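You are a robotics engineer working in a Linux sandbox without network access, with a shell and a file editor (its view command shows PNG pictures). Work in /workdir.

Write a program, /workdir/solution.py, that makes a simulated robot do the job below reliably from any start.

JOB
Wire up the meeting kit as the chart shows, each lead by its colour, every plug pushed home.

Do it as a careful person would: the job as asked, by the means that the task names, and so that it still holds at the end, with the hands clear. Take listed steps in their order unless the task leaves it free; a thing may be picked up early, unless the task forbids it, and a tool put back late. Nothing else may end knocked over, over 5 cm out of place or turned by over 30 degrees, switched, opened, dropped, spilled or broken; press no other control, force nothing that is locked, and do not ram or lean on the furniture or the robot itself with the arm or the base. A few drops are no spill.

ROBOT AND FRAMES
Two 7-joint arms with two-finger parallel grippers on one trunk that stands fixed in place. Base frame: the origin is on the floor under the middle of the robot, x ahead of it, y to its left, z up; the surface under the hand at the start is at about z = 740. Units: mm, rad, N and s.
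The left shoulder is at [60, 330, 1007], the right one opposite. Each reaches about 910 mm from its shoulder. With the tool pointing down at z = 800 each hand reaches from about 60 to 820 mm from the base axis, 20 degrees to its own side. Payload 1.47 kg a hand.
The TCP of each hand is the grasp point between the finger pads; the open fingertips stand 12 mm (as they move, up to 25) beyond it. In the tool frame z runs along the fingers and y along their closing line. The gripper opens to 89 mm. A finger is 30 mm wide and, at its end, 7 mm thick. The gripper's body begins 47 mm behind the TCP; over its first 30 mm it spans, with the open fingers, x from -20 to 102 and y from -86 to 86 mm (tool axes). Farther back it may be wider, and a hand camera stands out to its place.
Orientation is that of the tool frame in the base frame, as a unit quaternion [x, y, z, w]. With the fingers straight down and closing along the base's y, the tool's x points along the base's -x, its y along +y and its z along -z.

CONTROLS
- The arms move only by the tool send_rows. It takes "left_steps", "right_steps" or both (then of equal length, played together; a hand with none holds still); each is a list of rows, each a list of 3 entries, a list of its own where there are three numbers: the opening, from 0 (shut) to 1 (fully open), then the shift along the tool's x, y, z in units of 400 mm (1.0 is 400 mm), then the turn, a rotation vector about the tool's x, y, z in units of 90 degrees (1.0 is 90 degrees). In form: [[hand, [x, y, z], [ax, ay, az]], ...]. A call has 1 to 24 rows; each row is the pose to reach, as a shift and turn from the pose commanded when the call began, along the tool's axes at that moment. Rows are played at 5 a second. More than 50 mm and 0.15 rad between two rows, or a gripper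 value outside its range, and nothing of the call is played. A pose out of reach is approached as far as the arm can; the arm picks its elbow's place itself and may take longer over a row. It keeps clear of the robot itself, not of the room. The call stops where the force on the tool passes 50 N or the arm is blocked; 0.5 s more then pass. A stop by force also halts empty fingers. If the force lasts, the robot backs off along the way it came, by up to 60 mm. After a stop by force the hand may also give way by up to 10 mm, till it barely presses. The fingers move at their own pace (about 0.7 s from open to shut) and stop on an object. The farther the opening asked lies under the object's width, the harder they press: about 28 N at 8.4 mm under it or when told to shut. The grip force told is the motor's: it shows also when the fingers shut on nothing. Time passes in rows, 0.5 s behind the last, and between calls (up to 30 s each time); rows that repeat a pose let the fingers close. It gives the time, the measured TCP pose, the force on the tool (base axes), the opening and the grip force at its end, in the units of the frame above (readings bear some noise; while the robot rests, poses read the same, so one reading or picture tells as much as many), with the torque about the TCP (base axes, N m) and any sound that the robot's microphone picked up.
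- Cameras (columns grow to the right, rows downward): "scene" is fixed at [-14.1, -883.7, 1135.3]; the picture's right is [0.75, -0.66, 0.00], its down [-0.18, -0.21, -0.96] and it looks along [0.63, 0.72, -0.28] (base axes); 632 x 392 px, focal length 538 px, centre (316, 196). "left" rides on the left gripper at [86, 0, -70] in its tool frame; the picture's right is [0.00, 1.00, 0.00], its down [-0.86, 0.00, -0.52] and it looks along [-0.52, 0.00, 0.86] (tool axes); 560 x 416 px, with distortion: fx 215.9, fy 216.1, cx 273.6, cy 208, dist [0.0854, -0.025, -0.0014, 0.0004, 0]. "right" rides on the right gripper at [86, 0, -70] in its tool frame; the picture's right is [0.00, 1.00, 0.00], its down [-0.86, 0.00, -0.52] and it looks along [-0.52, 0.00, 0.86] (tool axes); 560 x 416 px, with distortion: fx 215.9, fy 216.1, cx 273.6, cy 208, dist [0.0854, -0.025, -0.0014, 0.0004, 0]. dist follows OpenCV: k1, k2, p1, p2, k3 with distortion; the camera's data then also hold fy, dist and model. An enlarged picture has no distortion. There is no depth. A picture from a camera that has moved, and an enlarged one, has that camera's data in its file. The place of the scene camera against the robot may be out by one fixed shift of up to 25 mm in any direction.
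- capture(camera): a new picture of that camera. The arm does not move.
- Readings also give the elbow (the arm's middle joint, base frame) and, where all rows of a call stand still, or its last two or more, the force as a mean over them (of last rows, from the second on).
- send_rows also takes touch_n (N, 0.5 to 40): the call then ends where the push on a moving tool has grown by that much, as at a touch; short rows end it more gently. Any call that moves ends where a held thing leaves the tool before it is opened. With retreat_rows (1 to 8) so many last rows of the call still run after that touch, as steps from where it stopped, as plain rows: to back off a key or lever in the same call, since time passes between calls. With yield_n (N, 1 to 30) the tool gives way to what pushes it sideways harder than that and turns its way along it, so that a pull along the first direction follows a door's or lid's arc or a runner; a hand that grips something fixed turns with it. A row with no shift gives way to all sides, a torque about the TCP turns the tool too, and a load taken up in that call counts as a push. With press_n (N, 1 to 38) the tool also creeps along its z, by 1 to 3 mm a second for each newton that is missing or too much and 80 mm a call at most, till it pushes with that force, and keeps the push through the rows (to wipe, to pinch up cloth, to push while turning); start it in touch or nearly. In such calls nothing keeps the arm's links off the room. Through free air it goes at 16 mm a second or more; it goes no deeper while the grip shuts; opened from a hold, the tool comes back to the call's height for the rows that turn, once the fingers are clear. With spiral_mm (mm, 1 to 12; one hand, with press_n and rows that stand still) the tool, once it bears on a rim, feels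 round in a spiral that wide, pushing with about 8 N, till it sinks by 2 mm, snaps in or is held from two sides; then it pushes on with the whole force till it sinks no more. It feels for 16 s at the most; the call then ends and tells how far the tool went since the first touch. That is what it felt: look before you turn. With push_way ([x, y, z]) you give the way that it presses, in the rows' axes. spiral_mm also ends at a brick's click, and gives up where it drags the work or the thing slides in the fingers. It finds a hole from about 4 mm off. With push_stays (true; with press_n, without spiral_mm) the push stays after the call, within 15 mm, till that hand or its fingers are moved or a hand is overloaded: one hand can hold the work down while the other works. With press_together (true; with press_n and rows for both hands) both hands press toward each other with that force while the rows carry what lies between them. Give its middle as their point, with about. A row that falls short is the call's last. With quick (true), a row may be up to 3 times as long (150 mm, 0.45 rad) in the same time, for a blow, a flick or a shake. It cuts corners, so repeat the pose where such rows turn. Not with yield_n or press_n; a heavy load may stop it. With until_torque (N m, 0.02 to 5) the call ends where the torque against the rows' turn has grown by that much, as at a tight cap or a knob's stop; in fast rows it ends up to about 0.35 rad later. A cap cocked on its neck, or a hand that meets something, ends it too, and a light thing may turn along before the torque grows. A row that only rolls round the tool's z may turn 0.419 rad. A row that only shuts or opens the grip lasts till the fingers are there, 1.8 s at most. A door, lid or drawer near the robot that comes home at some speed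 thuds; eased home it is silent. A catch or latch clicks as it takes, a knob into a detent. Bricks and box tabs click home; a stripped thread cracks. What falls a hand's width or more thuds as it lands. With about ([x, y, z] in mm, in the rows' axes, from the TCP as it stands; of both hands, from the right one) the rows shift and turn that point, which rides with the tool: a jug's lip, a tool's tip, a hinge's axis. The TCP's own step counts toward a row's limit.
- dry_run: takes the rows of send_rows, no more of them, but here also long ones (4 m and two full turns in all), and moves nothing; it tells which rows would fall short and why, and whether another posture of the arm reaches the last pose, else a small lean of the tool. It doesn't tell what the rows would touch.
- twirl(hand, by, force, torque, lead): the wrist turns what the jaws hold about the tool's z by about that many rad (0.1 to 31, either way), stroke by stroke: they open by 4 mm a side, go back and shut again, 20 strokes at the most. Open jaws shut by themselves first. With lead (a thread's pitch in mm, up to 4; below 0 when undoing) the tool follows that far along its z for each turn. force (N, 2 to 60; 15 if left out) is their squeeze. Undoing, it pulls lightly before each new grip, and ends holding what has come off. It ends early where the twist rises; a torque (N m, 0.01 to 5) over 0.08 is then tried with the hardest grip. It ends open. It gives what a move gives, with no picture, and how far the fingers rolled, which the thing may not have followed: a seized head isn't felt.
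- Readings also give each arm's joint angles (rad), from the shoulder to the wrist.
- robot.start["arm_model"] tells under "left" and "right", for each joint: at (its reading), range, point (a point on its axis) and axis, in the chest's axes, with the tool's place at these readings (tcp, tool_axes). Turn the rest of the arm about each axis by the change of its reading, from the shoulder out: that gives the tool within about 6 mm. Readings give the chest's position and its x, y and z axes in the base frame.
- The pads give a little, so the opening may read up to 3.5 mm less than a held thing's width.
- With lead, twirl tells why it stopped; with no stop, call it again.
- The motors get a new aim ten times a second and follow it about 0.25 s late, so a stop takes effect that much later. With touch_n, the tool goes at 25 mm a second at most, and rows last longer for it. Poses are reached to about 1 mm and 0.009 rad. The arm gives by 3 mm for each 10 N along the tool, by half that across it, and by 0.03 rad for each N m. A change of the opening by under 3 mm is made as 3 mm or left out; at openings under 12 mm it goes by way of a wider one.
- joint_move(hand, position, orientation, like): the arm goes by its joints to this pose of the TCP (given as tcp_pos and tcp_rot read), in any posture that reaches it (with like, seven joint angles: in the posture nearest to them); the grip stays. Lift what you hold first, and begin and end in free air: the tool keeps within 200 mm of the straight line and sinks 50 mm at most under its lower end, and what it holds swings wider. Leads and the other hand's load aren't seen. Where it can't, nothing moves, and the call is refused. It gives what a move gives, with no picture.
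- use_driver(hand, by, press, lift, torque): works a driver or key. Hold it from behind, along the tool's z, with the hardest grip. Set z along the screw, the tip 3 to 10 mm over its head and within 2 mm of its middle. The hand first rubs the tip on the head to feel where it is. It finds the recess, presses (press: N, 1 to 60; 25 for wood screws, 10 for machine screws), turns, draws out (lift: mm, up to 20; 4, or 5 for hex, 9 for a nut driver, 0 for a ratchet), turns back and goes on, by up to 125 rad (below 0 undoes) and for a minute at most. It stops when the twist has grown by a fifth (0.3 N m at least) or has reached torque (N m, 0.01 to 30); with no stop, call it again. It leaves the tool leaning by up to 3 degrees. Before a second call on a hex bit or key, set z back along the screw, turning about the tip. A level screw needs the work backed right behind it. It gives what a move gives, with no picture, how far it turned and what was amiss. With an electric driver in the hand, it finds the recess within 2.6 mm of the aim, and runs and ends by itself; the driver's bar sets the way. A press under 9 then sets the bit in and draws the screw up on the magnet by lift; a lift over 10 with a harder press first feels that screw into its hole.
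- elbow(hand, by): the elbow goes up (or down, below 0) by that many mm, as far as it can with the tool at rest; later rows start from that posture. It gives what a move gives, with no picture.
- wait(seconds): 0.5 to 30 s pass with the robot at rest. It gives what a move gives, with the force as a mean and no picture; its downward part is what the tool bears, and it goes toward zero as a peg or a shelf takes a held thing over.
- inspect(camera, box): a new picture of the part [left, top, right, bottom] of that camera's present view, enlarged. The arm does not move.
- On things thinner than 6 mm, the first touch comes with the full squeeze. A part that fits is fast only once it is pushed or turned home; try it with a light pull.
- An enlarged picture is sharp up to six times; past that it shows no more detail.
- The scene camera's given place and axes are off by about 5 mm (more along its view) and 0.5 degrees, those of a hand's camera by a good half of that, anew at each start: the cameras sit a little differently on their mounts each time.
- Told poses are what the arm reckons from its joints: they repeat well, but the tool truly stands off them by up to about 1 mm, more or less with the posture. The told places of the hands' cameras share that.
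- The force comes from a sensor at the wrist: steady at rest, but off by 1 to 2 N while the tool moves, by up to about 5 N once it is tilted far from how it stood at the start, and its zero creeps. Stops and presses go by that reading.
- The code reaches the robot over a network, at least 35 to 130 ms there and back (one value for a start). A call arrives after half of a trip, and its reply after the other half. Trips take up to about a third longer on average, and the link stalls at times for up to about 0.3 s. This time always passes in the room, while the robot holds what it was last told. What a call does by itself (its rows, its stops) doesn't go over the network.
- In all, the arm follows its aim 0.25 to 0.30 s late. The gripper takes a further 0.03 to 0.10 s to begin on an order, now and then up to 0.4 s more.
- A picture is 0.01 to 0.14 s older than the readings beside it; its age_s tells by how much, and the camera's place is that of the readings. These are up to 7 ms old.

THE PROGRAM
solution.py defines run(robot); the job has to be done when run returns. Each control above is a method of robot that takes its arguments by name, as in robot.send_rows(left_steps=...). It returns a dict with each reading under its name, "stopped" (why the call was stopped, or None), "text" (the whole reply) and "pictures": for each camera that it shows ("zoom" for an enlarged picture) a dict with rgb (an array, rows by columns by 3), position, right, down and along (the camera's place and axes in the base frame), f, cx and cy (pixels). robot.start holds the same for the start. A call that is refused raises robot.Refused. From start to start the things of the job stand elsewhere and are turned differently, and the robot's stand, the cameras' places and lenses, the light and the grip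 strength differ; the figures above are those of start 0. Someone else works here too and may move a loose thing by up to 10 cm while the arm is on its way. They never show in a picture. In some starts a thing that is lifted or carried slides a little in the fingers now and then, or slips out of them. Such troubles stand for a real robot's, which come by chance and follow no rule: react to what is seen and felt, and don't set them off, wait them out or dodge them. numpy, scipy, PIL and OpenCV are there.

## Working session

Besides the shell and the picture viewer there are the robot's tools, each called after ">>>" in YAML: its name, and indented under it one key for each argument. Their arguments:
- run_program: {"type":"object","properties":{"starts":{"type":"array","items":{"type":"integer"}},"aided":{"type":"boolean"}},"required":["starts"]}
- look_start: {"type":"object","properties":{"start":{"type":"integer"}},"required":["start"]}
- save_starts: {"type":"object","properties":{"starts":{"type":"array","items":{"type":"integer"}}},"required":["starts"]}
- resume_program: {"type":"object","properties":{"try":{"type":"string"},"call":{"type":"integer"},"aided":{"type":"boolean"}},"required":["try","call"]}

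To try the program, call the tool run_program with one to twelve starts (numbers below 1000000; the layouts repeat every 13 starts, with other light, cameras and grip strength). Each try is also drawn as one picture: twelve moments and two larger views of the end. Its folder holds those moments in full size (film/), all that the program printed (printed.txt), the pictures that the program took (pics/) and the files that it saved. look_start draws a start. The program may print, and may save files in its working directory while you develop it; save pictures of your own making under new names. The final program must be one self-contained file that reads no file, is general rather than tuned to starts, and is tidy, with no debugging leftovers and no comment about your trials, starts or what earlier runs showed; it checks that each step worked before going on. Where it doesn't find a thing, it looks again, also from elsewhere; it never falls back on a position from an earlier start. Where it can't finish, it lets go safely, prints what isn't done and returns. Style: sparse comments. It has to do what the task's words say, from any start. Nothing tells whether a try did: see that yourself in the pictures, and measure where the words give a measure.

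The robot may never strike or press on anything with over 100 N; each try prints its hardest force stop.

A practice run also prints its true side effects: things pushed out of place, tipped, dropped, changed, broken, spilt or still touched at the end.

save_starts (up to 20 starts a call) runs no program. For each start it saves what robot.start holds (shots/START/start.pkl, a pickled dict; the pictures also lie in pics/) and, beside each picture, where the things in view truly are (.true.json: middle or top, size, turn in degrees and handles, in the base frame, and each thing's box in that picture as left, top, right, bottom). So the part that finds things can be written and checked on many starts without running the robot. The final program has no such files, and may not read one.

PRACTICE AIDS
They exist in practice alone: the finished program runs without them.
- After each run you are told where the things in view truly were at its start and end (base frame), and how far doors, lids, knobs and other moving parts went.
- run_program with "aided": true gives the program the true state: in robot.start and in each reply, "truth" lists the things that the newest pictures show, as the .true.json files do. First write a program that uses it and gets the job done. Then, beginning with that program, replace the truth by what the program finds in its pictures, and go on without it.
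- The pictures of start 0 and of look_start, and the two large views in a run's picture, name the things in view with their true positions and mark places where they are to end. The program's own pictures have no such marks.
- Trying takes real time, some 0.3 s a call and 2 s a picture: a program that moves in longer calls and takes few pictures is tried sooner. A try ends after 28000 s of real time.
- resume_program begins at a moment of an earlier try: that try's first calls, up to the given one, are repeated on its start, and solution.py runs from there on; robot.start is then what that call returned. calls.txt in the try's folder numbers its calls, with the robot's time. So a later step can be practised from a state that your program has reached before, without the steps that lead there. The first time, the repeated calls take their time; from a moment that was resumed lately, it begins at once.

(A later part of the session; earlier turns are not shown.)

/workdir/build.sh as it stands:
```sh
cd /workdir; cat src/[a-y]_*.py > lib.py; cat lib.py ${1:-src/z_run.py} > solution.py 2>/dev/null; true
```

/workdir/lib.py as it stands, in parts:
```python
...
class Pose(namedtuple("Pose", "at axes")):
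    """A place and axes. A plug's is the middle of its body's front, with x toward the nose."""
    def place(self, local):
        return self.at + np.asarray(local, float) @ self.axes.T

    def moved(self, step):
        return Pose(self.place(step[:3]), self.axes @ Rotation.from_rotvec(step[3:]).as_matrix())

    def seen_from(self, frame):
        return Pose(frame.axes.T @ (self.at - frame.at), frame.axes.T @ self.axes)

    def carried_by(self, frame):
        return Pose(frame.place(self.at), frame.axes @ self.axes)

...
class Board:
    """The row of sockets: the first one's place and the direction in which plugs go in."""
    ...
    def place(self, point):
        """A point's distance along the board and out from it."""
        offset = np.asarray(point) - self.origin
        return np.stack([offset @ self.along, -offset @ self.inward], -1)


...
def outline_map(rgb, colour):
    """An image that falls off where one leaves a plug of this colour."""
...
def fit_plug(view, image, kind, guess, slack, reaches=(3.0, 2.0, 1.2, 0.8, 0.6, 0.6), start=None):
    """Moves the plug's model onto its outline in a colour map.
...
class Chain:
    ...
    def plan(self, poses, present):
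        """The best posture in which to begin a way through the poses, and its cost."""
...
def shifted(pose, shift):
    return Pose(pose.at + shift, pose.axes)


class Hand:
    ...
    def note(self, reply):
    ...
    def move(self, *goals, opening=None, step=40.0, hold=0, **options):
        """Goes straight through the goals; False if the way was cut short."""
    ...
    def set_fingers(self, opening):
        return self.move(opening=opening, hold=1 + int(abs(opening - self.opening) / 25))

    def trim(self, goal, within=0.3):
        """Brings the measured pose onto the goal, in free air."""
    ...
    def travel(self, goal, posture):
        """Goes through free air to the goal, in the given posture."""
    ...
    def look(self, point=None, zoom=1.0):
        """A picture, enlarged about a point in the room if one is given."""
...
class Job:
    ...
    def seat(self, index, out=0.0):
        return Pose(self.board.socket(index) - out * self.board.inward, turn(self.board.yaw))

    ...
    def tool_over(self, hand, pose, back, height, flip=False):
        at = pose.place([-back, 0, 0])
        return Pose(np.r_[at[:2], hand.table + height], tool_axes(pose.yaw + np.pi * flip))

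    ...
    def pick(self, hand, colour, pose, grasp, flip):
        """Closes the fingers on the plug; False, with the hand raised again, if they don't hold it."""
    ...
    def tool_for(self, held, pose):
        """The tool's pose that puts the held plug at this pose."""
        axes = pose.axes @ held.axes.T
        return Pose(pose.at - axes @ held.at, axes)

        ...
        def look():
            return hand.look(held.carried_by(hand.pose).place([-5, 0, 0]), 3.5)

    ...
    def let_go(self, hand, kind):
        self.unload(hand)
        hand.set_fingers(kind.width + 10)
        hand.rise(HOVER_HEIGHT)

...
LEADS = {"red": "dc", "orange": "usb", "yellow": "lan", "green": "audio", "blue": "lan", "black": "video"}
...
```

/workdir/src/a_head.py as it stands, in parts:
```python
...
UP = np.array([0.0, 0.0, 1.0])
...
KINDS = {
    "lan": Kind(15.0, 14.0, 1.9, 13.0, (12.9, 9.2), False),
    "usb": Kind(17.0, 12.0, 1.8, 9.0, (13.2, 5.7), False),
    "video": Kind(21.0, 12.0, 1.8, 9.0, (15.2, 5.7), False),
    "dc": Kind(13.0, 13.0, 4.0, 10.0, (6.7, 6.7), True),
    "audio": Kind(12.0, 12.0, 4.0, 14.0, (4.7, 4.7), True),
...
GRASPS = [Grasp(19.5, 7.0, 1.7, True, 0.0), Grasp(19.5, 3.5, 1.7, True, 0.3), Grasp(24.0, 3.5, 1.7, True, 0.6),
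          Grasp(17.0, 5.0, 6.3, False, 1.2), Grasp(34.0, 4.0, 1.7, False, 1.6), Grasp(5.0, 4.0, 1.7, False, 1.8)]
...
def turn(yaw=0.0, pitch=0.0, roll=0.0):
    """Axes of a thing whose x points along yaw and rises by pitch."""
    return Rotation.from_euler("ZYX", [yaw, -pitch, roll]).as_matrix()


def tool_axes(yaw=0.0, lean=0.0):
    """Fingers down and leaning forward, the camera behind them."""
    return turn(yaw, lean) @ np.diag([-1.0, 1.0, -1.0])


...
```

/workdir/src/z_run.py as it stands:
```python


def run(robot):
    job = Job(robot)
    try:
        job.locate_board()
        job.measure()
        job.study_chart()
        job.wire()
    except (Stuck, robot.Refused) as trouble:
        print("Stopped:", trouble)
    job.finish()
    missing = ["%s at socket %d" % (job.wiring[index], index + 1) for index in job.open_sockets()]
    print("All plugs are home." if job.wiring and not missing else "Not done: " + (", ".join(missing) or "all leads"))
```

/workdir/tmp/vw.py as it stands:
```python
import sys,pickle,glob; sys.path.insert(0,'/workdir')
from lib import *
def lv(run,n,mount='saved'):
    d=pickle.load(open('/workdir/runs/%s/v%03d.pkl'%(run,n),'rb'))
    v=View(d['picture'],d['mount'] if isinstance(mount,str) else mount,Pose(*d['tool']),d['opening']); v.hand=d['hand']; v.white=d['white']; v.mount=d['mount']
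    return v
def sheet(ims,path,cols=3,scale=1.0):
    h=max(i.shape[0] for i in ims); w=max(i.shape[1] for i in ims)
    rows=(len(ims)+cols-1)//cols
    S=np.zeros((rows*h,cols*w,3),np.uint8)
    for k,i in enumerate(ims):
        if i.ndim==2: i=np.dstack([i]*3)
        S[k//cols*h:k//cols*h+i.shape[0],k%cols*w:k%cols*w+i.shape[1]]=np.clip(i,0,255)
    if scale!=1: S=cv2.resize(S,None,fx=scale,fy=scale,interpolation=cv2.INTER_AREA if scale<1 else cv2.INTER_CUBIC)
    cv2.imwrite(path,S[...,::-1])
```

```bash
cd /workdir; ls runs; grep -vE '^ +(left|right|pic) ' runs/008_start0/printed.txt | cut -c1-200 | grep -v '^survey\|^costs' | head -150
```

```text
002_start0
003_start0
004_start0
005_start0
006_start0
006_start3
008_start0
board [656. 304. 768.] 0.0 0.786
table left 741.654
table right 740.354
calib 38 0.194 [1.51 1.71 1.93 1.95 2.08] [651.19 304.34  -1.32   1.12  -0.89  -0.11  -3.86   6.86   0.56  -0.46   1.03  -0.44  11.29  -2.76  -3.7   -1.6   -0.59  -0.75  -0.84  -0.28   0.1    0.32   0
chart {0: 'red', 1: 'yellow', 2: 'yellow', 3: 'blue', 5: 'blue', 6: 'red', 7: 'green', 8: 'black', 9: 'orange', 10: 'black', 11: 'orange', 12: 'green'}
=== TAKE yellow 2
plan left False 0.445
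close 1.25 0.982 [ 0.93 -0.54 -0.17] -0.001 0.021
   TRUTH hover yellow est-true [1.13 0.32 1.65] yaw -0.053 tilt 90 [740.0, 754.0]
grasp Grasp(back=19.5, gap=7.0, rise=1.7, firm=True, cost=0.0) [0. 0. 0. 0. 0. 0.] 0.0
width 0.3
   TRUTH held yellow est-true [-0.27  1.26  0.39] yaw -0.187 tilt 90 [740.0, 754.0]
in hand [-1.91  1.   -0.05] 0.091 -0.004 0.688
   TRUTH held yellow est-true [0.66 0.48 0.37] yaw -0.62 tilt 90 [761.0, 775.0]
in hand [-0.05  0.92 -0.02] 0.102 -0.007 0.578
hole [-0.   -0.1  -0.74] 0.92
across 0.82 gap 13.881
=== TAKE blue 3
plan left False 0.803
close 1.174 0.676 [ 1.7   1.03 -0.08] -0.007 0.01
close 0.855 0.167 [-46.06  -5.63  -0.01] -2.827 0.002
   TRUTH hover blue est-true [4.29 1.67 0.65] yaw -0.424 tilt 89 [741.0, 756.0]
grasp Grasp(back=19.5, gap=7.0, rise=1.7, firm=True, cost=0.0) [0.01 0.02 0.02 0.07 0.02 0.29] 0.654
width 0.3
   TRUTH held blue est-true [ 3.42  0.83 -0.37] yaw -1.357 tilt 89 [741.0, 756.0]
in hand [-1.92  0.9  -0.02] 0.074 -0.016 0.5
   TRUTH held blue est-true [ 2.73  0.55 -0.27] yaw -1.254 tilt 89 [762.0, 777.0]
in hand [-2.27  1.17 -0.02] 0.078 -0.014 0.546
hole [-0.   -0.08 -0.29] 0.933
across 0.627 gap 15.734
=== TAKE blue 5
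plan right False 0.042
close 1.133 0.587 [ 9.45 -0.82 -0.03] 0.009 0.008
close 0.843 0.185 [-43.12  -7.88   0.  ] -2.831 0.001
   TRUTH hover blue est-true [10.71  0.63  0.35] yaw -0.476 tilt 88 [740.0, 755.0]
grasp Grasp(back=19.5, gap=7.0, rise=1.7, firm=True, cost=0.0) [0. 0. 0. 0. 0. 0.] 0.0
width -0.2
   TRUTH held blue est-true [10.34  0.73 -0.16] yaw -0.89 tilt 88 [740.0, 755.0]
in hand [-0.37  0.53 -0.01] 0.038 -0.01 0.377
   TRUTH held blue est-true [ 9.85  0.56 -0.26] yaw -0.33 tilt 88 [761.0, 777.0]
in hand [0.03 0.62 0.01] -0.027 -0.006 0.462
hole [0.   0.5  1.42] 0.92
across -0.294 gap 14.439
set down 14.8
=== SETBACK blue
=== TAKE green 12
plan right False 0.638
close 1.25 0.935 [ 2.36 -0.3  -0.14] -0.017 0.001
   TRUTH hover green est-true [0.49 1.37 0.35] yaw 0.046 tilt 90 [740.0, 752.0]
grasp Grasp(back=19.5, gap=7.0, rise=1.7, firm=True, cost=0.0) [0. 0. 0. 0. 0. 0.] 0.0
width 0.0
   TRUTH held green est-true [1.68 1.08 0.31] yaw 0.205 tilt 90 [740.0, 752.0]
in hand [1.18 0.7  0.01] 0.005 -0.002 0.752
   TRUTH held green est-true [1.78 1.48 0.47] yaw 0.635 tilt 90 [762.0, 774.0]
in hand [1.6  1.09 0.01] 0.008 0.007 0.781
hole [0.   1.46 0.36] 0.913
across -0.269 gap 12.391
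=== TAKE blue 5
plan right False 0.876
close 1.25 1.0 [-2.37  0.99 -0.12] -0.029 0.01
   TRUTH hover blue est-true [0.25 3.01 0.35] yaw -0.152 tilt 90 [740.0, 754.0]
grasp Grasp(back=34.0, gap=4.0, rise=1.7, firm=False, cost=1.6) [0.16 0.21 0.18 0.11 0.1  0.15] 0.038
width -0.2
set down 14.8
=== SETBACK blue
=== TAKE red 6
plan right False 0.044
close 1.195 0.789 [ 0.58 -2.   -0.07] -0.015 0.004
   TRUTH hover red est-true [0.25 0.66 0.85] yaw -0.85 tilt 90 [740.0, 753.0]
grasp Grasp(back=19.5, gap=7.0, rise=1.7, firm=True, cost=0.0) [0. 0. 0. 0. 0. 0.] 0.0
width 0.2
   TRUTH held red est-true [ 2.32  0.97 -0.97] yaw 0.09 tilt 90 [740.0, 753.0]
in hand [2.05 0.73 0.  ] 0.056 -0.004 0.815
   TRUTH held red est-true [ 2.03  0.78 -0.08] yaw -0.564 tilt 90 [761.0, 774.0]
in hand [2.18 0.96 0.01] 0.03 -0.006 0.771
hole [0.   0.96 0.02] 0.912
across -0.377 gap 11.702
=== TAKE green 7
plan right False 0.04
close 1.249 1.0 [ 0.21 -0.63 -0.15] -0.017 0.009
   TRUTH hover green est-true [0.83 1.03 0.35] yaw 0.016 tilt 90 [740.0, 752.0]
grasp Grasp(back=19.5, gap=7.0, rise=1.7, firm=True, cost=0.0) [0. 0. 0. 0. 0. 0.] 0.0
width 0.0
   TRUTH held green est-true [1.99 0.6  0.25] yaw 0.229 tilt 90 [740.0, 752.0]
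in hand [ 1.15  0.32 -0.01] 0.007 -0.001 0.667
   TRUTH held green est-true [ 1.54  0.57 -0.13] yaw -0.522 tilt 90 [762.0, 774.0]
in hand [ 1.    0.68 -0.02] 0.02 -0.005 0.743
hole [ 0.    1.02 -0.22] 0.91
across -0.509 gap 13.132
=== TAKE orange 9
plan right False 0.448
close 1.25 0.946 [ 2.76  0.79 -0.2 ] -0.007 0.019
   TRUTH hover orange est-true [0.69 0.66 0.35] yaw 0.111 tilt 90 [740.0, 752.0]
grasp Grasp(back=19.5, gap=7.0, rise=1.7, firm=True, cost=0.0) [0. 0. 0. 0. 0. 0.] 0.0
width -0.2
   TRUTH held orange est-true [1.14 1.12 0.53] yaw 0.237 tilt 90 [740.0, 752.0]
in hand [ 0.5   0.35 -0.02] -0.013 0.0 0.8
   TRUTH held orange est-true [ 1.54  1.67 -0.02] yaw 0.072 tilt 90 [762.0, 774.0]
in hand [ 1.02  1.15 -0.01] 0.017 -0.001 0.804
hole [ 0.    0.86 -0.  ] 0.958
across 0.787 gap 13.52
=== TAKE black 8
plan right False 0.446
close 1.118 0.491 [11.17  1.68 -0.11] 0.046 0.023
close 0.814 0.126 [-37.23   9.35   0.02] 2.804 -0.002
grasp Grasp(back=19.5, gap=7.0, rise=1.7, firm=True, cost=0.0) [0.   0.   0.   0.   0.   0.02] 0.25
width -0.1
in hand [-3.4   0.89 -0.04] 0.089 0.004 0.613
in hand [-0.12  0.78 -0.03] 0.108 -0.001 0.636
hole [ 0.    0.78 -0.66] 0.948
across -0.028 gap 14.208
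set down 20.9
=== SETBACK black
=== TAKE orange 11
plan right False 0.93
close 1.25 0.937 [ 2.49  0.73 -0.15] 0.009 0.013
   TRUTH hover orange est-true [1.14 1.27 0.35] yaw 0.038 tilt 90 [740.0, 752.0]
grasp Grasp(back=19.5, gap=7.0, rise=1.7, firm=True, cost=0.0) [0. 0. 0. 0. 0. 0.] 0.0
width -0.2
   TRUTH held orange est-true [2.1  1.06 0.61] yaw 0.246 tilt 90 [740.0, 752.0]
in hand [ 1.07  0.68 -0.01] -0.017 0.002 0.79
   TRUTH held orange est-true [ 2.24  0.39 -0.45] yaw -0.422 tilt 90 [762.0, 774.0]
in hand [ 1.3   0.62 -0.02] 0.027 -0.005 0.935
hole [-0.   -0.53  0.1 ] 0.959
across 1.44 gap 13.587
=== TAKE black 10
plan right False 0.375
close 1.25 0.717 [-0.01 -0.28 -0.13] 0.015 0.016
grasp Grasp(back=19.5, gap=7.0, rise=1.7, firm=True, cost=0.0) [0. 0. 0. 0. 0. 0.] 0.0
width -0.1
in hand [ 2.23  0.41 -0.  ] -0.021 0.001 0.692
in hand [ 2.72  0.62 -0.04] 0.008 0.002 0.776
hole [0.   0.8  0.17] 0.949
across -0.09 gap 11.222
=== TAKE black 8
plan right False 0.244
close 1.231 0.938 [ 1.56  1.17 -0.31] 0.025 0.01
close 0.736 0.126 [-48.76   9.69  -0.  ] 2.787 0.001
close 0.545 0.095 [ 35.99 -21.8   -0.01] -1.681 0.002
grasp Grasp(back=19.5, gap=7.0, rise=1.7, firm=True, cost=0.0) [0. 0. 0. 0. 0. 0.] 0.0
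width -0.1
in hand [ 0.31  0.81 -0.02] -0.011 -0.003 0.701
in hand [ 0.42  0.85 -0.02] 0.0 -0.002 0.673
hole [0.   0.81 0.17] 0.94
across 0.812 gap 13.145
=== TAKE blue 5
plan left False 0.058
close 1.202 1.0 [-0.21  0.19 -0.24] 0.045 0.021
   TRUTH hover blue est-true [ 0.13 -0.26  1.65] yaw -0.431 tilt 90 [740.0, 754.0]
grasp Grasp(back=19.5, gap=7.0, rise=1.7, firm=True, cost=0.0) [0.12 0.15 0.13 0.1  0.08 0.1 ] 0.0
```

View /workdir/runs/008_start0/film.png

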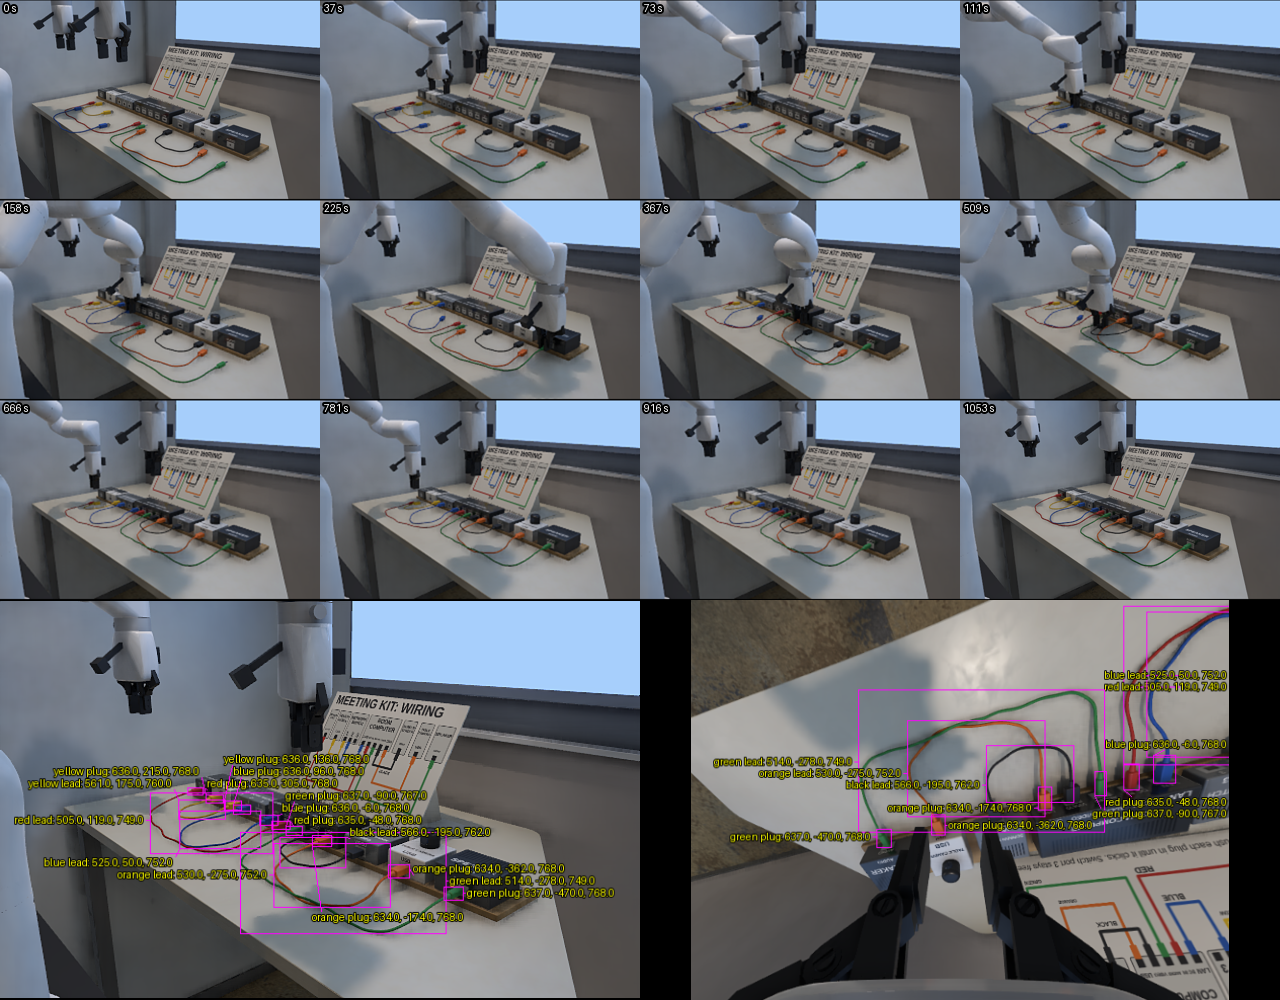

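```bash
cd /workdir; ls -l --time-style=full-iso runs/008_start0 | awk '{print $7,$9}' | sed -n '2,8p;$p'; grep -vE '^ +(left|right|pic) ' runs/008_start0/printed.txt | cut -c1-170 | grep -v '^survey\|^costs\|TRUTH held\|^verify' | tail -n +126; sed -n 1,22p runs/008_start0/printed.txt | cut -c1-170
```

```text
00:00:00.000000000 calls.txt
14:59:17.363337582 film
00:00:00.000000000 film.png
14:58:31.569608117 pics
14:58:41.059335847 printed.txt
14:23:18.095234356 solution.py
14:23:29.982488493 v001.pkl
14:58:31.587335394 v150.pkl
in hand [ 0.31  0.81 -0.02] -0.011 -0.003 0.701
in hand [ 0.42  0.85 -0.02] 0.0 -0.002 0.673
hole [0.   0.81 0.17] 0.94
across 0.812 gap 13.145
=== TAKE blue 5
plan left False 0.058
close 1.202 1.0 [-0.21  0.19 -0.24] 0.045 0.021
   TRUTH hover blue est-true [ 0.13 -0.26  1.65] yaw -0.431 tilt 90 [740.0, 754.0]
grasp Grasp(back=19.5, gap=7.0, rise=1.7, firm=True, cost=0.0) [0.12 0.15 0.13 0.1  0.08 0.1 ] 0.0
width -0.2
in hand [-2.47  0.47 -0.05] -0.037 -0.012 0.702
in hand [-1.29  1.05 -0.04] -0.023 0.004 0.629
hole [ 0.    0.29 -0.5 ] 0.93
across 0.587 gap 15.363
=== TAKE yellow 1
plan left False 1.429
close 1.25 0.91 [-1.87  0.47 -0.16] 0.006 0.017
   TRUTH hover yellow est-true [-0.2   1.84  1.65] yaw -0.137 tilt 90 [740.0, 754.0]
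grasp Grasp(back=17.0, gap=5.0, rise=6.3, firm=False, cost=1.2) [0.76 0.77 0.89 0.1  0.85 0.35] 0.327
=== SETBACK yellow
=== TAKE red 0
plan left False 1.343
close 1.195 0.964 [-1.3  -0.   -0.15] -0.006 0.015
   TRUTH hover red est-true [0.85 0.51 2.15] yaw -0.316 tilt 90 [740.0, 753.0]
grasp Grasp(back=17.0, gap=5.0, rise=6.3, firm=False, cost=1.2) [0.81 0.8  0.71 0.16 0.52 0.88] 0.3
=== SETBACK red
=== TAKE yellow 1
plan left False 1.428
close 1.248 0.91 [-3.17  1.18 -0.11] 0.013 0.007
   TRUTH hover yellow est-true [-0.41  1.62  1.65] yaw 0.262 tilt 90 [740.0, 754.0]
grasp Grasp(back=17.0, gap=5.0, rise=6.3, firm=False, cost=1.2) [0.78 0.79 0.91 0.13 0.87 0.4 ] 0.442
=== SETBACK yellow
=== TAKE red 0
plan left False 1.343
close 1.207 0.945 [-1.87  0.43 -0.16] 0.007 0.014
   TRUTH hover red est-true [-0.73  0.75  2.15] yaw -0.583 tilt 90 [740.0, 753.0]
grasp Grasp(back=17.0, gap=5.0, rise=6.3, firm=False, cost=1.2) [0.8  0.8  0.73 0.16 0.56 0.88] 0.525
=== SETBACK red
=== TAKE yellow 1
plan left False 1.428
close 1.25 0.919 [-2.07 -0.11 -0.14] 0.019 0.012
   TRUTH hover yellow est-true [-0.49  2.12  1.65] yaw -0.423 tilt 90 [740.0, 754.0]
grasp Grasp(back=17.0, gap=5.0, rise=6.3, firm=False, cost=1.2) [0.77 0.79 0.91 0.13 0.88 0.42] 0.462
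=== SETBACK yellow
=== TAKE red 0
plan left False 1.342
close 1.195 0.964 [-1.35  0.56 -0.16] 0.014 0.011
   TRUTH hover red est-true [-0.2   0.77  2.15] yaw -0.181 tilt 90 [740.0, 753.0]
grasp Grasp(back=17.0, gap=5.0, rise=6.3, firm=False, cost=1.2) [0.82 0.85 0.78 0.18 0.61 0.93] 0.675
=== SETBACK red
=== TAKE yellow 1
plan left False 1.428
close 1.25 0.901 [-2.21  0.17 -0.14] 0.017 0.013
   TRUTH hover yellow est-true [-0.59  2.44  1.65] yaw -0.515 tilt 90 [740.0, 754.0]
grasp Grasp(back=17.0, gap=5.0, rise=6.3, firm=False, cost=1.2) [0.74 0.75 0.9  0.1  0.91 0.37] 0.365
=== SETBACK yellow
=== TAKE red 0
plan left False 1.342
close 1.13 0.946 [-3.23  0.02 -0.23] 0.024 0.016
   TRUTH hover red est-true [-0.08  0.09  2.15] yaw -0.633 tilt 90 [740.0, 753.0]
grasp Grasp(back=17.0, gap=5.0, rise=6.3, firm=False, cost=1.2) [0.83 0.87 0.8  0.19 0.64 0.94] 0.7
=== SETBACK red
=== TAKE yellow 1
plan left False 1.428
close 1.25 0.919 [-1.22  0.12 -0.13] 0.017 0.011
   TRUTH hover yellow est-true [-0.61  1.25  1.65] yaw -0.502 tilt 90 [740.0, 754.0]
grasp Grasp(back=17.0, gap=5.0, rise=6.3, firm=False, cost=1.2) [0.7  0.72 0.86 0.1  0.92 0.36] 0.385
=== SETBACK yellow
=== TAKE red 0
plan left False 1.342
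close 1.205 0.964 [-2.83  0.92 -0.18] 0.023 0.012
   TRUTH hover red est-true [0.33 0.99 2.15] yaw -0.666 tilt 90 [740.0, 753.0]
grasp Grasp(back=17.0, gap=5.0, rise=6.3, firm=False, cost=1.2) [0.81 0.85 0.79 0.19 0.65 0.94] 0.7
=== SETBACK red
=== TAKE yellow 1
plan left False 1.428
close 1.25 0.918 [-1.05  0.1  -0.1 ] 0.018 0.007
   TRUTH hover yellow est-true [-0.45  1.21  1.65] yaw -0.481 tilt 90 [740.0, 754.0]
grasp Grasp(back=17.0, gap=5.0, rise=6.3, firm=False, cost=1.2) [0.76 0.8  0.94 0.12 0.94 0.4 ] 0.385
=== SETBACK yellow
=== TAKE red 0
plan left False 1.342
close 1.182 0.927 [-3.14  0.64 -0.14] 0.029 0.011
   TRUTH hover red est-true [0.01 0.63 2.15] yaw -0.357 tilt 90 [740.0, 753.0]
grasp Grasp(back=17.0, gap=5.0, rise=6.3, firm=False, cost=1.2) [0.81 0.86 0.79 0.19 0.63 0.94] 0.65
=== SETBACK red
=== TAKE yellow 1
plan left False 1.428
close 1.25 0.91 [-2.56 -0.12 -0.15] 0.016 0.017
   TRUTH hover yellow est-true [-0.97  1.21  1.65] yaw 0.438 tilt 90 [740.0, 754.0]
grasp Grasp(back=5.0, gap=4.0, rise=1.7, firm=False, cost=1.8) [0.72 0.74 0.88 0.12 0.93 0.39] 0.577
=== SETBACK yellow
=== TAKE red 0
plan left False 1.342
close 1.195 0.973 [-2.31  1.3  -0.17] 0.022 0.01
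   TRUTH hover red est-true [-0.16  1.4   2.15] yaw -0.732 tilt 90 [740.0, 753.0]
grasp Grasp(back=17.0, gap=5.0, rise=6.3, firm=False, cost=1.2) [0.84 0.89 0.82 0.18 0.67 0.96] 0.775
=== SETBACK red
=== TAKE yellow 1
plan left False 1.428
close 1.25 0.91 [-2.32 -0.02 -0.11] 0.016 0.009
   TRUTH hover yellow est-true [-0.72  1.28  1.65] yaw 0.423 tilt 90 [740.0, 754.0]
grasp Grasp(back=17.0, gap=5.0, rise=6.3, firm=False, cost=1.2) [0.73 0.76 0.9  0.11 0.95 0.39] 0.5
=== SETBACK yellow
=== TAKE red 0
plan left False 1.342
close 1.207 0.955 [-2.25  0.73 -0.17] 0.023 0.01
   TRUTH hover red est-true [-0.1   0.81  2.15] yaw -0.689 tilt 90 [740.0, 753.0]
grasp Grasp(back=17.0, gap=5.0, rise=6.3, firm=False, cost=1.2) [0.79 0.82 0.76 0.19 0.63 0.93] 0.7
=== SETBACK red
=== TAKE yellow 1
plan left False 1.428
close 1.25 0.919 [-3.88  0.01 -0.12] 0.014 0.01
   TRUTH hover yellow est-true [-0.25  1.54  1.65] yaw 0.277 tilt 90 [740.0, 754.0]
grasp Grasp(back=5.0, gap=4.0, rise=1.7, firm=False, cost=1.8) [0.75 0.78 0.9  0.16 0.92 0.47] 0.538
=== SETBACK yellow
=== TAKE red 0
plan left False 1.342
close 1.174 0.955 [-1.71  1.61 -0.15] 0.031 0.013
   TRUTH hover red est-true [0.45 1.58 2.15] yaw -0.238 tilt 90 [740.0, 753.0]
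grasp Grasp(back=34.0, gap=4.0, rise=1.7, firm=False, cost=1.6) [0.8  0.84 0.77 0.18 0.61 0.94] 0.65
width -0.3
set down 12.7
=== SETBACK red
=== TAKE yellow 1
plan left False 1.428
close 1.25 0.918 [-2.69  0.15 -0.21] 0.023 0.023
   TRUTH hover yellow est-true [-1.07  1.41  1.65] yaw -0.209 tilt 90 [740.0, 754.0]
grasp Grasp(back=19.5, gap=7.0, rise=1.7, firm=True, cost=0.0) [0.   0.   0.   0.04 0.   0.07] 0.365
width 0.3
in hand [-2.71  1.12 -0.03] -0.105 -0.015 0.653
in hand [-2.04  1.19 -0.04] -0.07 0.008 0.683
hole [ 0.    0.72 -1.66] 0.94
across 0.646 gap 16.083
=== TAKE red 0
plan left False 1.34
close 1.19 0.673 [-3.   -0.8  -0.08] -0.001 0.003
   TRUTH hover red est-true [-0.81  0.67  2.15] yaw -0.078 tilt 90 [740.0, 753.0]
grasp Grasp(back=19.5, gap=7.0, rise=1.7, firm=True, cost=0.0) [0.02 0.03 0.03 0.04 0.02 0.02] 0.0
width -0.3
in hand [-2.29  0.92 -0.04] -0.038 -0.005 0.663
in hand [-2.38  1.   -0.03] 0.029 -0.02 0.733
hole [ 0.    0.74 -2.9 ] 0.936
across 0.537 gap 16.417
All plugs are home.
   left 0.0 [ 433.1  163.2 1034.3] F [0. 0. 0.] o 88.8 j7 -2.669 el 353.9  
   right 0.0 [ 398.7 -234.9 1034.9] F [0. 0. 0.] o 88.8 j7 -2.41 el -492.2  
board [656. 304. 768.] 0.0 0.786
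   left 5.0 [ 506.3  290.7 1000.3] F [-0.1 -0.1  0.1] o 88.8 j7 -2.754 el 328.1  
   pic 1 left 216
   right 7.5 [ 506.  -290.   999.2] F [-0.2  0.1 -0.2] o 88.8 j7 -2.752 el -327.9  
   left 9.0 [565.7 168.6 845.1] F [ 0.1 -0.2  0.2] o 88.8 j7 -2.726 el 285.1  
   left 10.4 [565.7 168.6 799.6] F [0.  0.  0.3] o 23.9 j7 -2.721 el 279.8  
   left 13.7 [565.8 168.5 766.6] F [0.1 0.2 0.5] o 23.9 j7 -2.716 el 276.1  stopped in row 13 (left hand): the force on the tool changed by as much as was asked; the comm
table left 741.654
   left 15.1 [565.6 169.4 846.5] F [ 0.  -0.3  0.1] o 88.8 j7 -2.719 el 289.0  
   pic 2 right 216
   left 16.8 [ 505.7  290.1 1000.4] F [ 0.2  0.1 -0.1] o 88.8 j7 -2.752 el 329.0  
   right 19.1 [ 593.9 -177.6  846.1] F [-0.1  0.3  0.2] o 88.8 j7 -2.761 el -284.0  
   right 21.3 [ 593.9 -176.2  800.3] F [0.  0.  0.1] o 23.9 j7 -2.756 el -279.9  
   right 24.6 [ 594.1 -177.   765.3] F [0.1 0.2 0.3] o 23.9 j7 -2.752 el -277.1  stopped in row 14 (right hand): the force on the tool changed by as much as was asked; th
table right 740.354
   right 26.0 [ 593.7 -178.   845.5] F [-0.1  0.  -0.2] o 88.3 j7 -2.754 el -288.0  
   right 28.0 [610.6 -71.3 850.8] F [ 0.   0.2 -0.2] o 88.3 j7 -2.597 el -244.2  
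   pic 3 right 216
   right 30.5 [ 581.1 -139.5  851. ] F [-0.1  0.3 -0.1] o 88.3 j7 -1.936 el -276.0  
   pic 4 right 216
```

```bash
cd /workdir; grep -E 'pic |TAKE|^close' runs/008_start0/printed.txt | awk '/pic/{p=$2} /TAKE/{printf "\n%s %s:",$3,$4} /^close/{printf " pic%s(%s,%s)",p,$2,$3}'
```

```text
yellow 2: pic14(1.25,0.982)
blue 3: pic19(1.174,0.676) pic19(0.855,0.167)
blue 5: pic24(1.133,0.587) pic24(0.843,0.185)
green 12: pic29(1.25,0.935)
blue 5: pic34(1.25,1.0)
red 6: pic37(1.195,0.789)
green 7: pic42(1.249,1.0)
orange 9: pic47(1.25,0.946)
black 8: pic52(1.118,0.491) pic52(0.814,0.126)
orange 11: pic57(1.25,0.937)
black 10: pic62(1.25,0.717)
black 8: pic67(1.231,0.938) pic67(0.736,0.126) pic67(0.545,0.095)
blue 5: pic72(1.202,1.0)
yellow 1: pic77(1.25,0.91)
red 0: pic80(1.195,0.964)
yellow 1: pic83(1.248,0.91)
red 0: pic86(1.207,0.945)
yellow 1: pic89(1.25,0.919)
red 0: pic92(1.195,0.964)
yellow 1: pic95(1.25,0.901)
red 0: pic98(1.13,0.946)
yellow 1: pic101(1.25,0.919)
red 0: pic104(1.205,0.964)
yellow 1: pic107(1.25,0.918)
red 0: pic110(1.182,0.927)
yellow 1: pic113(1.25,0.91)
red 0: pic116(1.195,0.973)
yellow 1: pic119(1.25,0.91)
red 0: pic122(1.207,0.955)
yellow 1: pic125(1.25,0.919)
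red 0: pic128(1.174,0.955)
yellow 1: pic131(1.25,0.918)
red 0: pic136(1.19,0.673)
```

```bash
cd /workdir/tmp; python -c "
from vw import *
sheet([lv('008_start0',n).rgb for n in (19,24,52,77,80,72,25,26,54)],'s.png')"; cd ..; grep -n "pic 77 " runs/008_start0/printed.txt; awk '/pic 77 /{f=1} f{print; n++} n>8{exit}' runs/008_start0/printed.txt | cut -c1-220;  awk '/pic 80 /{f=1} f{print; n++} n>8{exit}' runs/008_start0/printed.txt | cut -c1-220; grep -E '^survey|^costs' runs/008_start0/printed.txt | head -4 | cut -c1-600
```

```text
605:   pic 77 left 649
   pic 77 left 649
close 1.25 0.91 [-1.87  0.47 -0.16] 0.006 0.017
   TRUTH hover yellow est-true [-0.2   1.84  1.65] yaw -0.137 tilt 90 [740.0, 754.0]
grasp Grasp(back=17.0, gap=5.0, rise=6.3, firm=False, cost=1.2) [0.76 0.77 0.89 0.1  0.85 0.35] 0.327
   left 579.9 [591.5 253.  833.1] F [0.4 0.2 0.5] o 24.8 j7 2.623 el 151.0  
   left 583.2 [591.5 252.4 778.2] F [-0.1  0.   0.9] o 24.8 j7 2.581 el 144.1  stopped in row 13 (left hand): the force on the tool changed by as much as was asked; the commanded pose now lies on the row's line, as far a
   left 584.6 [590.9 252.3 846.5] F [0.4 0.1 0.2] o 24.8 j7 2.644 el 156.0  
=== SETBACK yellow
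   left 591.5 [ 501.1  290.5 1000.7] F [ 0.3 -0.1  0.2] o 24.8 j7 -2.749 el 330.0  
   pic 80 left 650
close 1.195 0.964 [-1.3  -0.   -0.15] -0.006 0.015
   TRUTH hover red est-true [0.85 0.51 2.15] yaw -0.316 tilt 90 [740.0, 753.0]
grasp Grasp(back=17.0, gap=5.0, rise=6.3, firm=False, cost=1.2) [0.81 0.8  0.71 0.16 0.52 0.88] 0.3
   left 600.3 [577.6 273.6 832.7] F [0.2 0.  0.4] o 22.0 j7 2.784 el 181.1  
   left 603.5 [578.3 273.8 779.3] F [-0.2 -0.2  1.6] o 22.0 j7 2.719 el 173.0  stopped in row 13 (left hand): the force on the tool changed by as much as was asked; the commanded pose now lies on the row's line, as far a
   left 604.9 [578.1 272.5 847.5] F [ 0.2 -0.1  0.5] o 22.0 j7 2.8 el 186.9  
=== SETBACK red
   left 612.0 [ 501.   290.1 1000.8] F [ 0.3  0.  -0.2] o 22.0 j7 -2.744 el 330.8  
survey 0 [('black', [679.0, 17.0], 0.0, 1.19), ('black', [539.0, 25.0], 0.0, 1.1), ('blue', [335.0, 167.0], -0.13, 1.19), ('blue', [75.0, 145.0], 0.0, 1.07), ('green', [435.0, 63.0], 0.0, 1.14), ('green', [805.0, 73.0], 0.0, 0.98), ('orange', [471.0, 93.0], 0.13, 1.23), ('orange', [723.0, 55.0], 0.13, 1.18), ('red', [401.0, 59.0], 0.0, 1.17), ('red', [31.0, 55.0], 0.0, 1.1), ('yellow', [209.0, 76.0], -0.26, 1.19), ('yellow', [73.0, 38.0], -0.26, 1.13)]
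costs [0.56, 1.79, 0.08, 1.1, 1.03, 0.13, 0.2, 0.86, 0.14, 0.12, 0.04, 0.46]
survey 0 [('black', [679.0, 17.0], 0.0, 1.19), ('black', [539.0, 25.0], 0.0, 1.08), ('blue', [335.0, 167.0], -0.13, 1.19), ('blue', [75.0, 145.0], 0.0, 1.04), ('green', [435.0, 63.0], 0.0, 1.15), ('green', [805.0, 73.0], 0.0, 0.97), ('orange', [471.0, 93.0], 0.13, 1.22), ('orange', [723.0, 55.0], 0.13, 1.19), ('red', [401.0, 59.0], 0.0, 1.17), ('red', [31.0, 57.0], 0.0, 1.14), ('yellow', [71.0, 42.0], -0.26, 1.11)]
costs [0.56, 1.79, 0.08, 0.07, 1.03, 0.14, 0.2, 0.86, 0.14, 0.12, 0.5]
```

View /workdir/tmp/s.png

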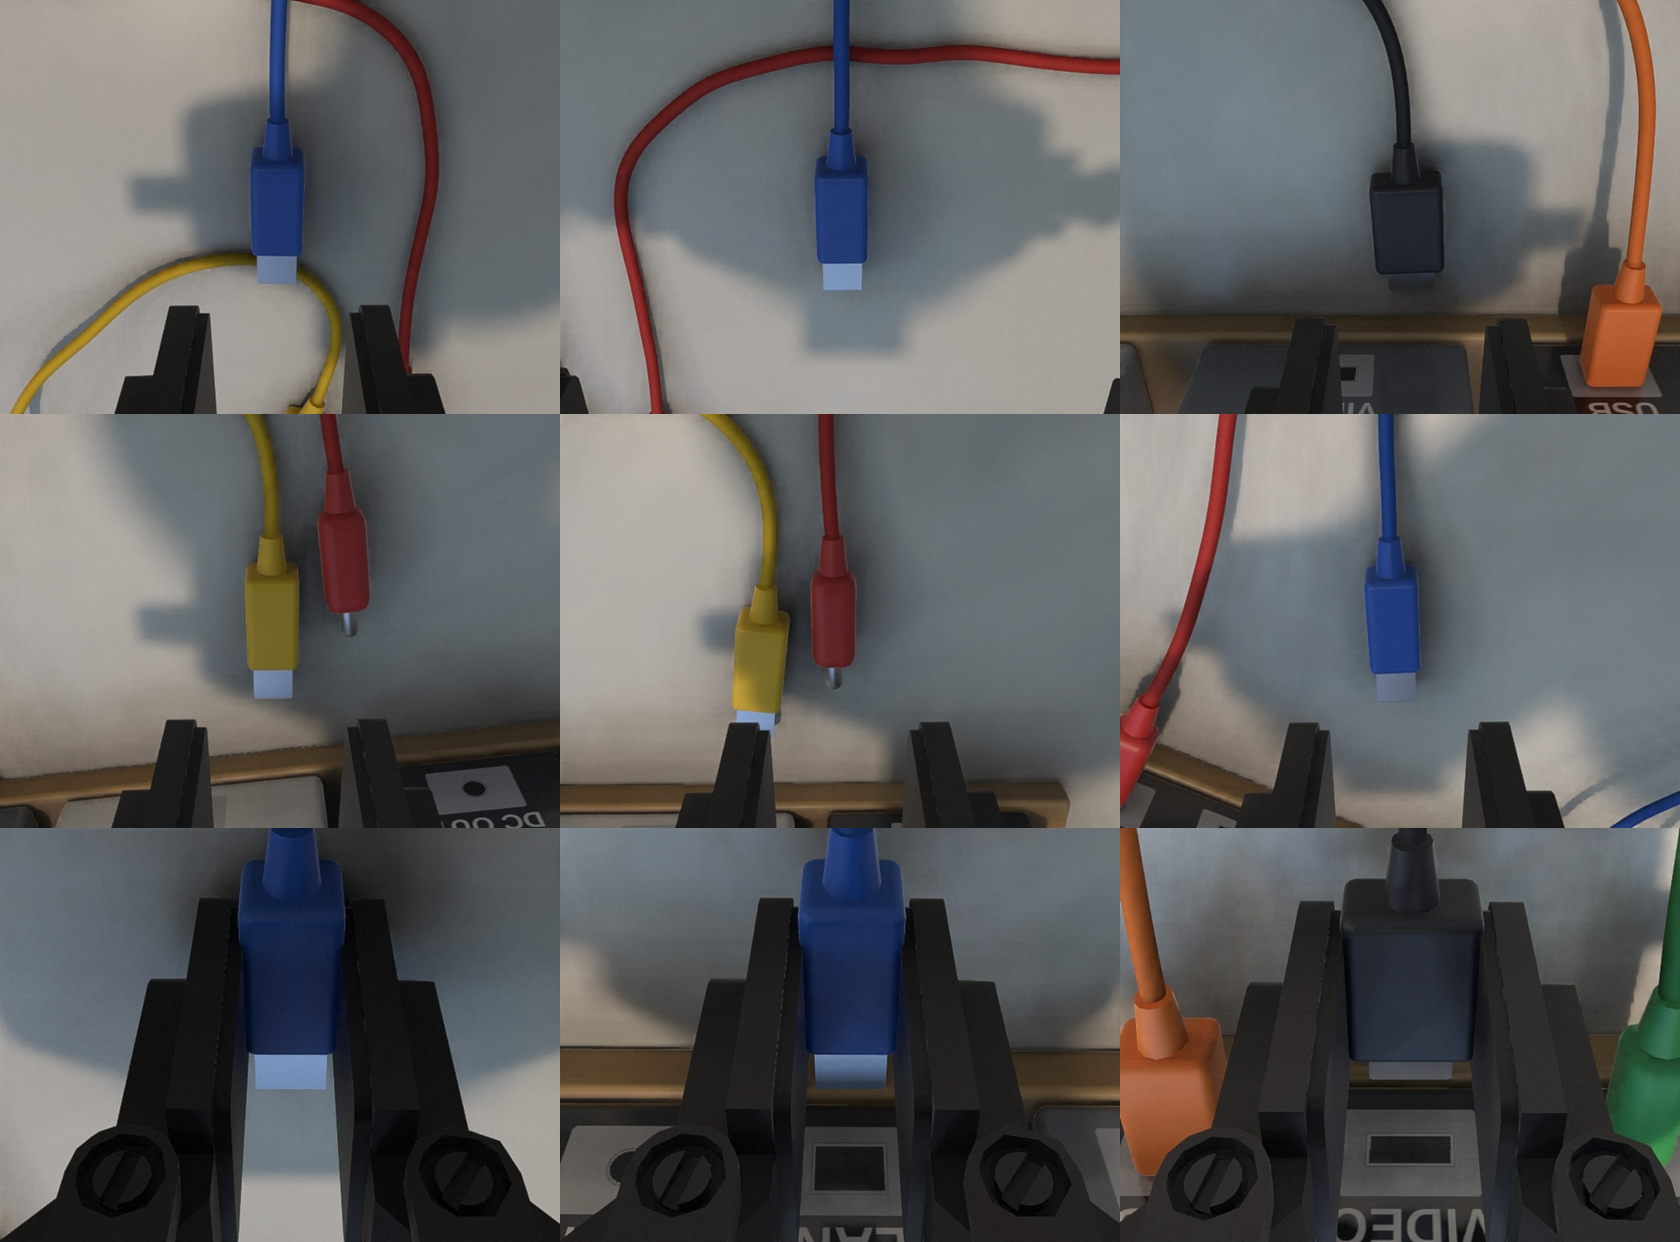

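```bash
cd /workdir/tmp; cat > t_fit.py <<'EOF'
from vw import *
import re
def parse(run):
    out=[];cur=None;pic=None
    for l in open('/workdir/runs/%s/printed.txt'%run):
        if l.startswith('=== TAKE'): cur=dict(colour=l.split()[2],index=int(l.split()[3]),held=[],hover=None); out.append(cur)
        m=re.match(r'\s+pic (\d+)',l)
        if m: pic=int(m.group(1))
        if cur is not None:
            if l.startswith('close'): cur['hover']=pic
            if l.startswith('in hand'): cur['held'].append(pic)
    return out
if __name__=='__main__':
  run='008_start0'
  for t in parse(run):
    if not t['held']: continue
    K=KINDS[LEADS[t['colour']]]
    z0=lv(run,t['held'][0]).tool.at[2]-740-K.height/2
    s='%-7s'%t['colour']
    for n in t['held']:
        v=lv(run,n); im=outline_map(v.rgb/v.white,t['colour'])
        nom=Pose(np.array([-19.5,0,z0]),tool_axes().T).carried_by(v.tool)
        for slack in ((3,1.5,0.1,0.01,0.005,0.02),(3,1.5,3,0.01,0.1,0.02)):
            p,f=max((fit_plug(v,im,K,nom.moved(np.r_[dx,0,0,0,0,0]),slack) for dx in (-10,-5,0,5)),key=lambda r:r[1])
            r=p.seen_from(nom); s+=' | %5.1f %4.1f %5.1f %5.2f %.2f'%(*r.at,r.pitch,f)
        s+=' ||'
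    print(s)
EOF
python t_fit.py
```

```text
yellow  |  -0.8  1.1  -0.0 -0.00 0.73 |   2.0  1.4  -1.7  0.08 0.94 || |  -0.6  1.0  -0.0 -0.00 0.71 |   2.4  1.4  -1.8  0.11 0.96 ||
blue    |  -2.7  1.1   0.0  0.00 0.81 |  -2.0  1.1  -0.1  0.06 0.80 || |  -2.5  1.3  -0.0  0.00 0.82 |  -1.3  1.6  -0.4  0.09 1.00 ||
blue    |  -9.0  0.6   0.0 -0.00 0.69 |  -9.7  0.5   0.4 -0.03 0.78 || |  -8.0  1.2   0.0  0.00 0.87 |  -8.1  1.3   0.3  0.01 0.85 ||
green   |   1.8  0.8   0.0  0.00 0.74 |   4.8  0.9  -2.0  0.08 0.85 || |   2.2  1.0  -0.0  0.00 0.82 |   4.9  0.8  -1.6  0.10 0.87 ||
red     |   1.8  0.7   0.0  0.00 0.80 |   4.1  0.9  -1.5  0.07 0.93 || |   2.2  1.0  -0.0  0.00 0.76 |   4.4  1.2  -1.3  0.10 0.97 ||
green   |   2.0  0.4   0.0  0.00 0.75 |   5.1  0.6  -2.1  0.08 0.91 || |   1.8  0.7  -0.0  0.00 0.75 |   4.7  1.0  -1.8  0.10 0.96 ||
orange  |   1.5  0.4  -0.0 -0.00 0.83 |   3.4  0.6  -1.3  0.05 0.98 || |   1.8  1.1   0.0  0.00 0.82 |   2.9  0.9  -0.5  0.05 0.98 ||
black   |  -5.5  0.5   0.0  0.00 0.81 |  -4.2  0.7  -0.8  0.04 1.00 || |  -6.2  0.5  -0.0  0.00 0.74 |  -4.6  0.8  -1.1  0.05 0.97 ||
orange  |   1.7  0.7  -0.0 -0.00 0.90 |   3.6  0.9  -1.3  0.04 0.93 || |   1.4  0.9   0.0  0.00 0.97 |   2.7  0.8  -0.6  0.06 0.97 ||
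black   |   2.9  0.5  -0.0 -0.00 0.93 |   4.3  0.6  -1.0  0.03 0.98 || |   3.0  0.6   0.0  0.00 0.90 |   4.1  0.4  -0.6  0.04 0.87 ||
black   |   0.7  0.9  -0.0  0.00 0.86 |   2.2  1.0  -1.0  0.04 0.99 || |   0.7  0.8   0.0  0.00 0.80 |   2.0  0.7  -0.8  0.04 0.90 ||
blue    |  -0.5  0.5   0.0  0.00 0.74 |   0.1  0.6  -0.2  0.05 0.73 || |   0.5  1.2   0.0  0.00 0.78 |   1.5  1.3  -0.7  0.00 0.79 ||
yellow  |   0.1  1.9  -0.0  0.00 0.73 |   1.5  1.2  -1.2 -0.00 0.82 || |   0.4  1.4  -0.0 -0.00 0.83 |   4.0  1.7  -2.2  0.11 0.96 ||
red     |   0.5  1.0  -0.0 -0.00 0.81 |   1.7  1.1  -1.0  0.02 0.83 || |  -0.0  1.1  -0.0  0.00 0.86 |   4.1  1.5  -2.7  0.13 0.94 ||
```

```bash
cd /workdir; cat > tmp/z_tol.py <<'EOF'


def run(robot):
    job = Job(robot); job.board = Board([649.5, 304.2, 768.0], 0.0)
    hand = job.hands[1]
    for colour, k, mid, yaw, index in (("orange", "usb", (542, -169), 9, 9), ("green", "audio", (574, -132), -1, 7)):
        kind = KINDS[k]; yaw = np.radians(yaw)
        pose = Pose(np.r_[mid, 740 + kind.height / 2], turn(yaw)); pose = Pose(pose.place([(40 - kind.nose) / 2, 0, 0]), pose.axes)
        way = [job.tool_over(hand, pose, 19.5, 105), job.tool_over(hand, job.seat(index, 10), 19.5, 48)]
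        hand.travel(way[0], hand.chain.plan(way, hand.joints)[1])
        job.pick(hand, colour, pose, GRASPS[0], False) if False else None
        low = job.tool_over(hand, pose, 19.5, 26.7)
        hand.move(shifted(low, 50 * UP), opening=kind.width + 14, hold=3); hand.move(low, step=10, hold=1); hand.set_fingers(0)
        held = pose.seen_from(hand.pose); held = Pose(held.at * [1, 0, 1], tool_axes().T)
        near = job.tool_for(held, job.seat(index, kind.nose + 4))
        hand.move(shifted(hand.aim, 45 * UP), shifted(near, [-10, 0, 20]), shifted(near, [-10, 0, 0]), near, step=15)
        for dy, dz in ((0, 1), (0, 1.8), (0, 2.6), (0, -1), (0, -1.8), (0, -2.6), (1.3, 0), (2.2, 0), (-1.3, 0), (-2.2, 0)):
            print("OFFSET", colour, dy, dz)
            g = shifted(near, [0, dy, dz]); hand.move(g, hold=2); hand.trim(g, 0.25)
            hand.move(shifted(hand.aim, [11, 0, 0]), step=3, hold=2)
            print("RESULT", colour, dy, dz, hand.pose.at - near.at, hand.force, hand.heard)
            hand.move(g, step=4, hold=1)
        g = shifted(near, [2, 2.0, 2.6]); hand.move(g, hold=2); hand.trim(g, 0.25)
        r = robot.send_rows(right_steps=[[0, [0, 0, 0], [0, 0, 0]]] * 4, press_n=22, spiral_mm=5, push_way=[-1, 0, 0])
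        hand.note(r); hand.aim = hand.pose
        print("SPIRAL", hand.pose.at - near.at, [l for l in r["text"].splitlines() if not l.startswith(("left", "right_", "chest"))])
        hand.look(job.seat(index).place([-10, 0, 0]), 3)
        job.let_go(hand, kind)
EOF
bash build.sh tmp/z_tol.py
```

```text
(no output)
```

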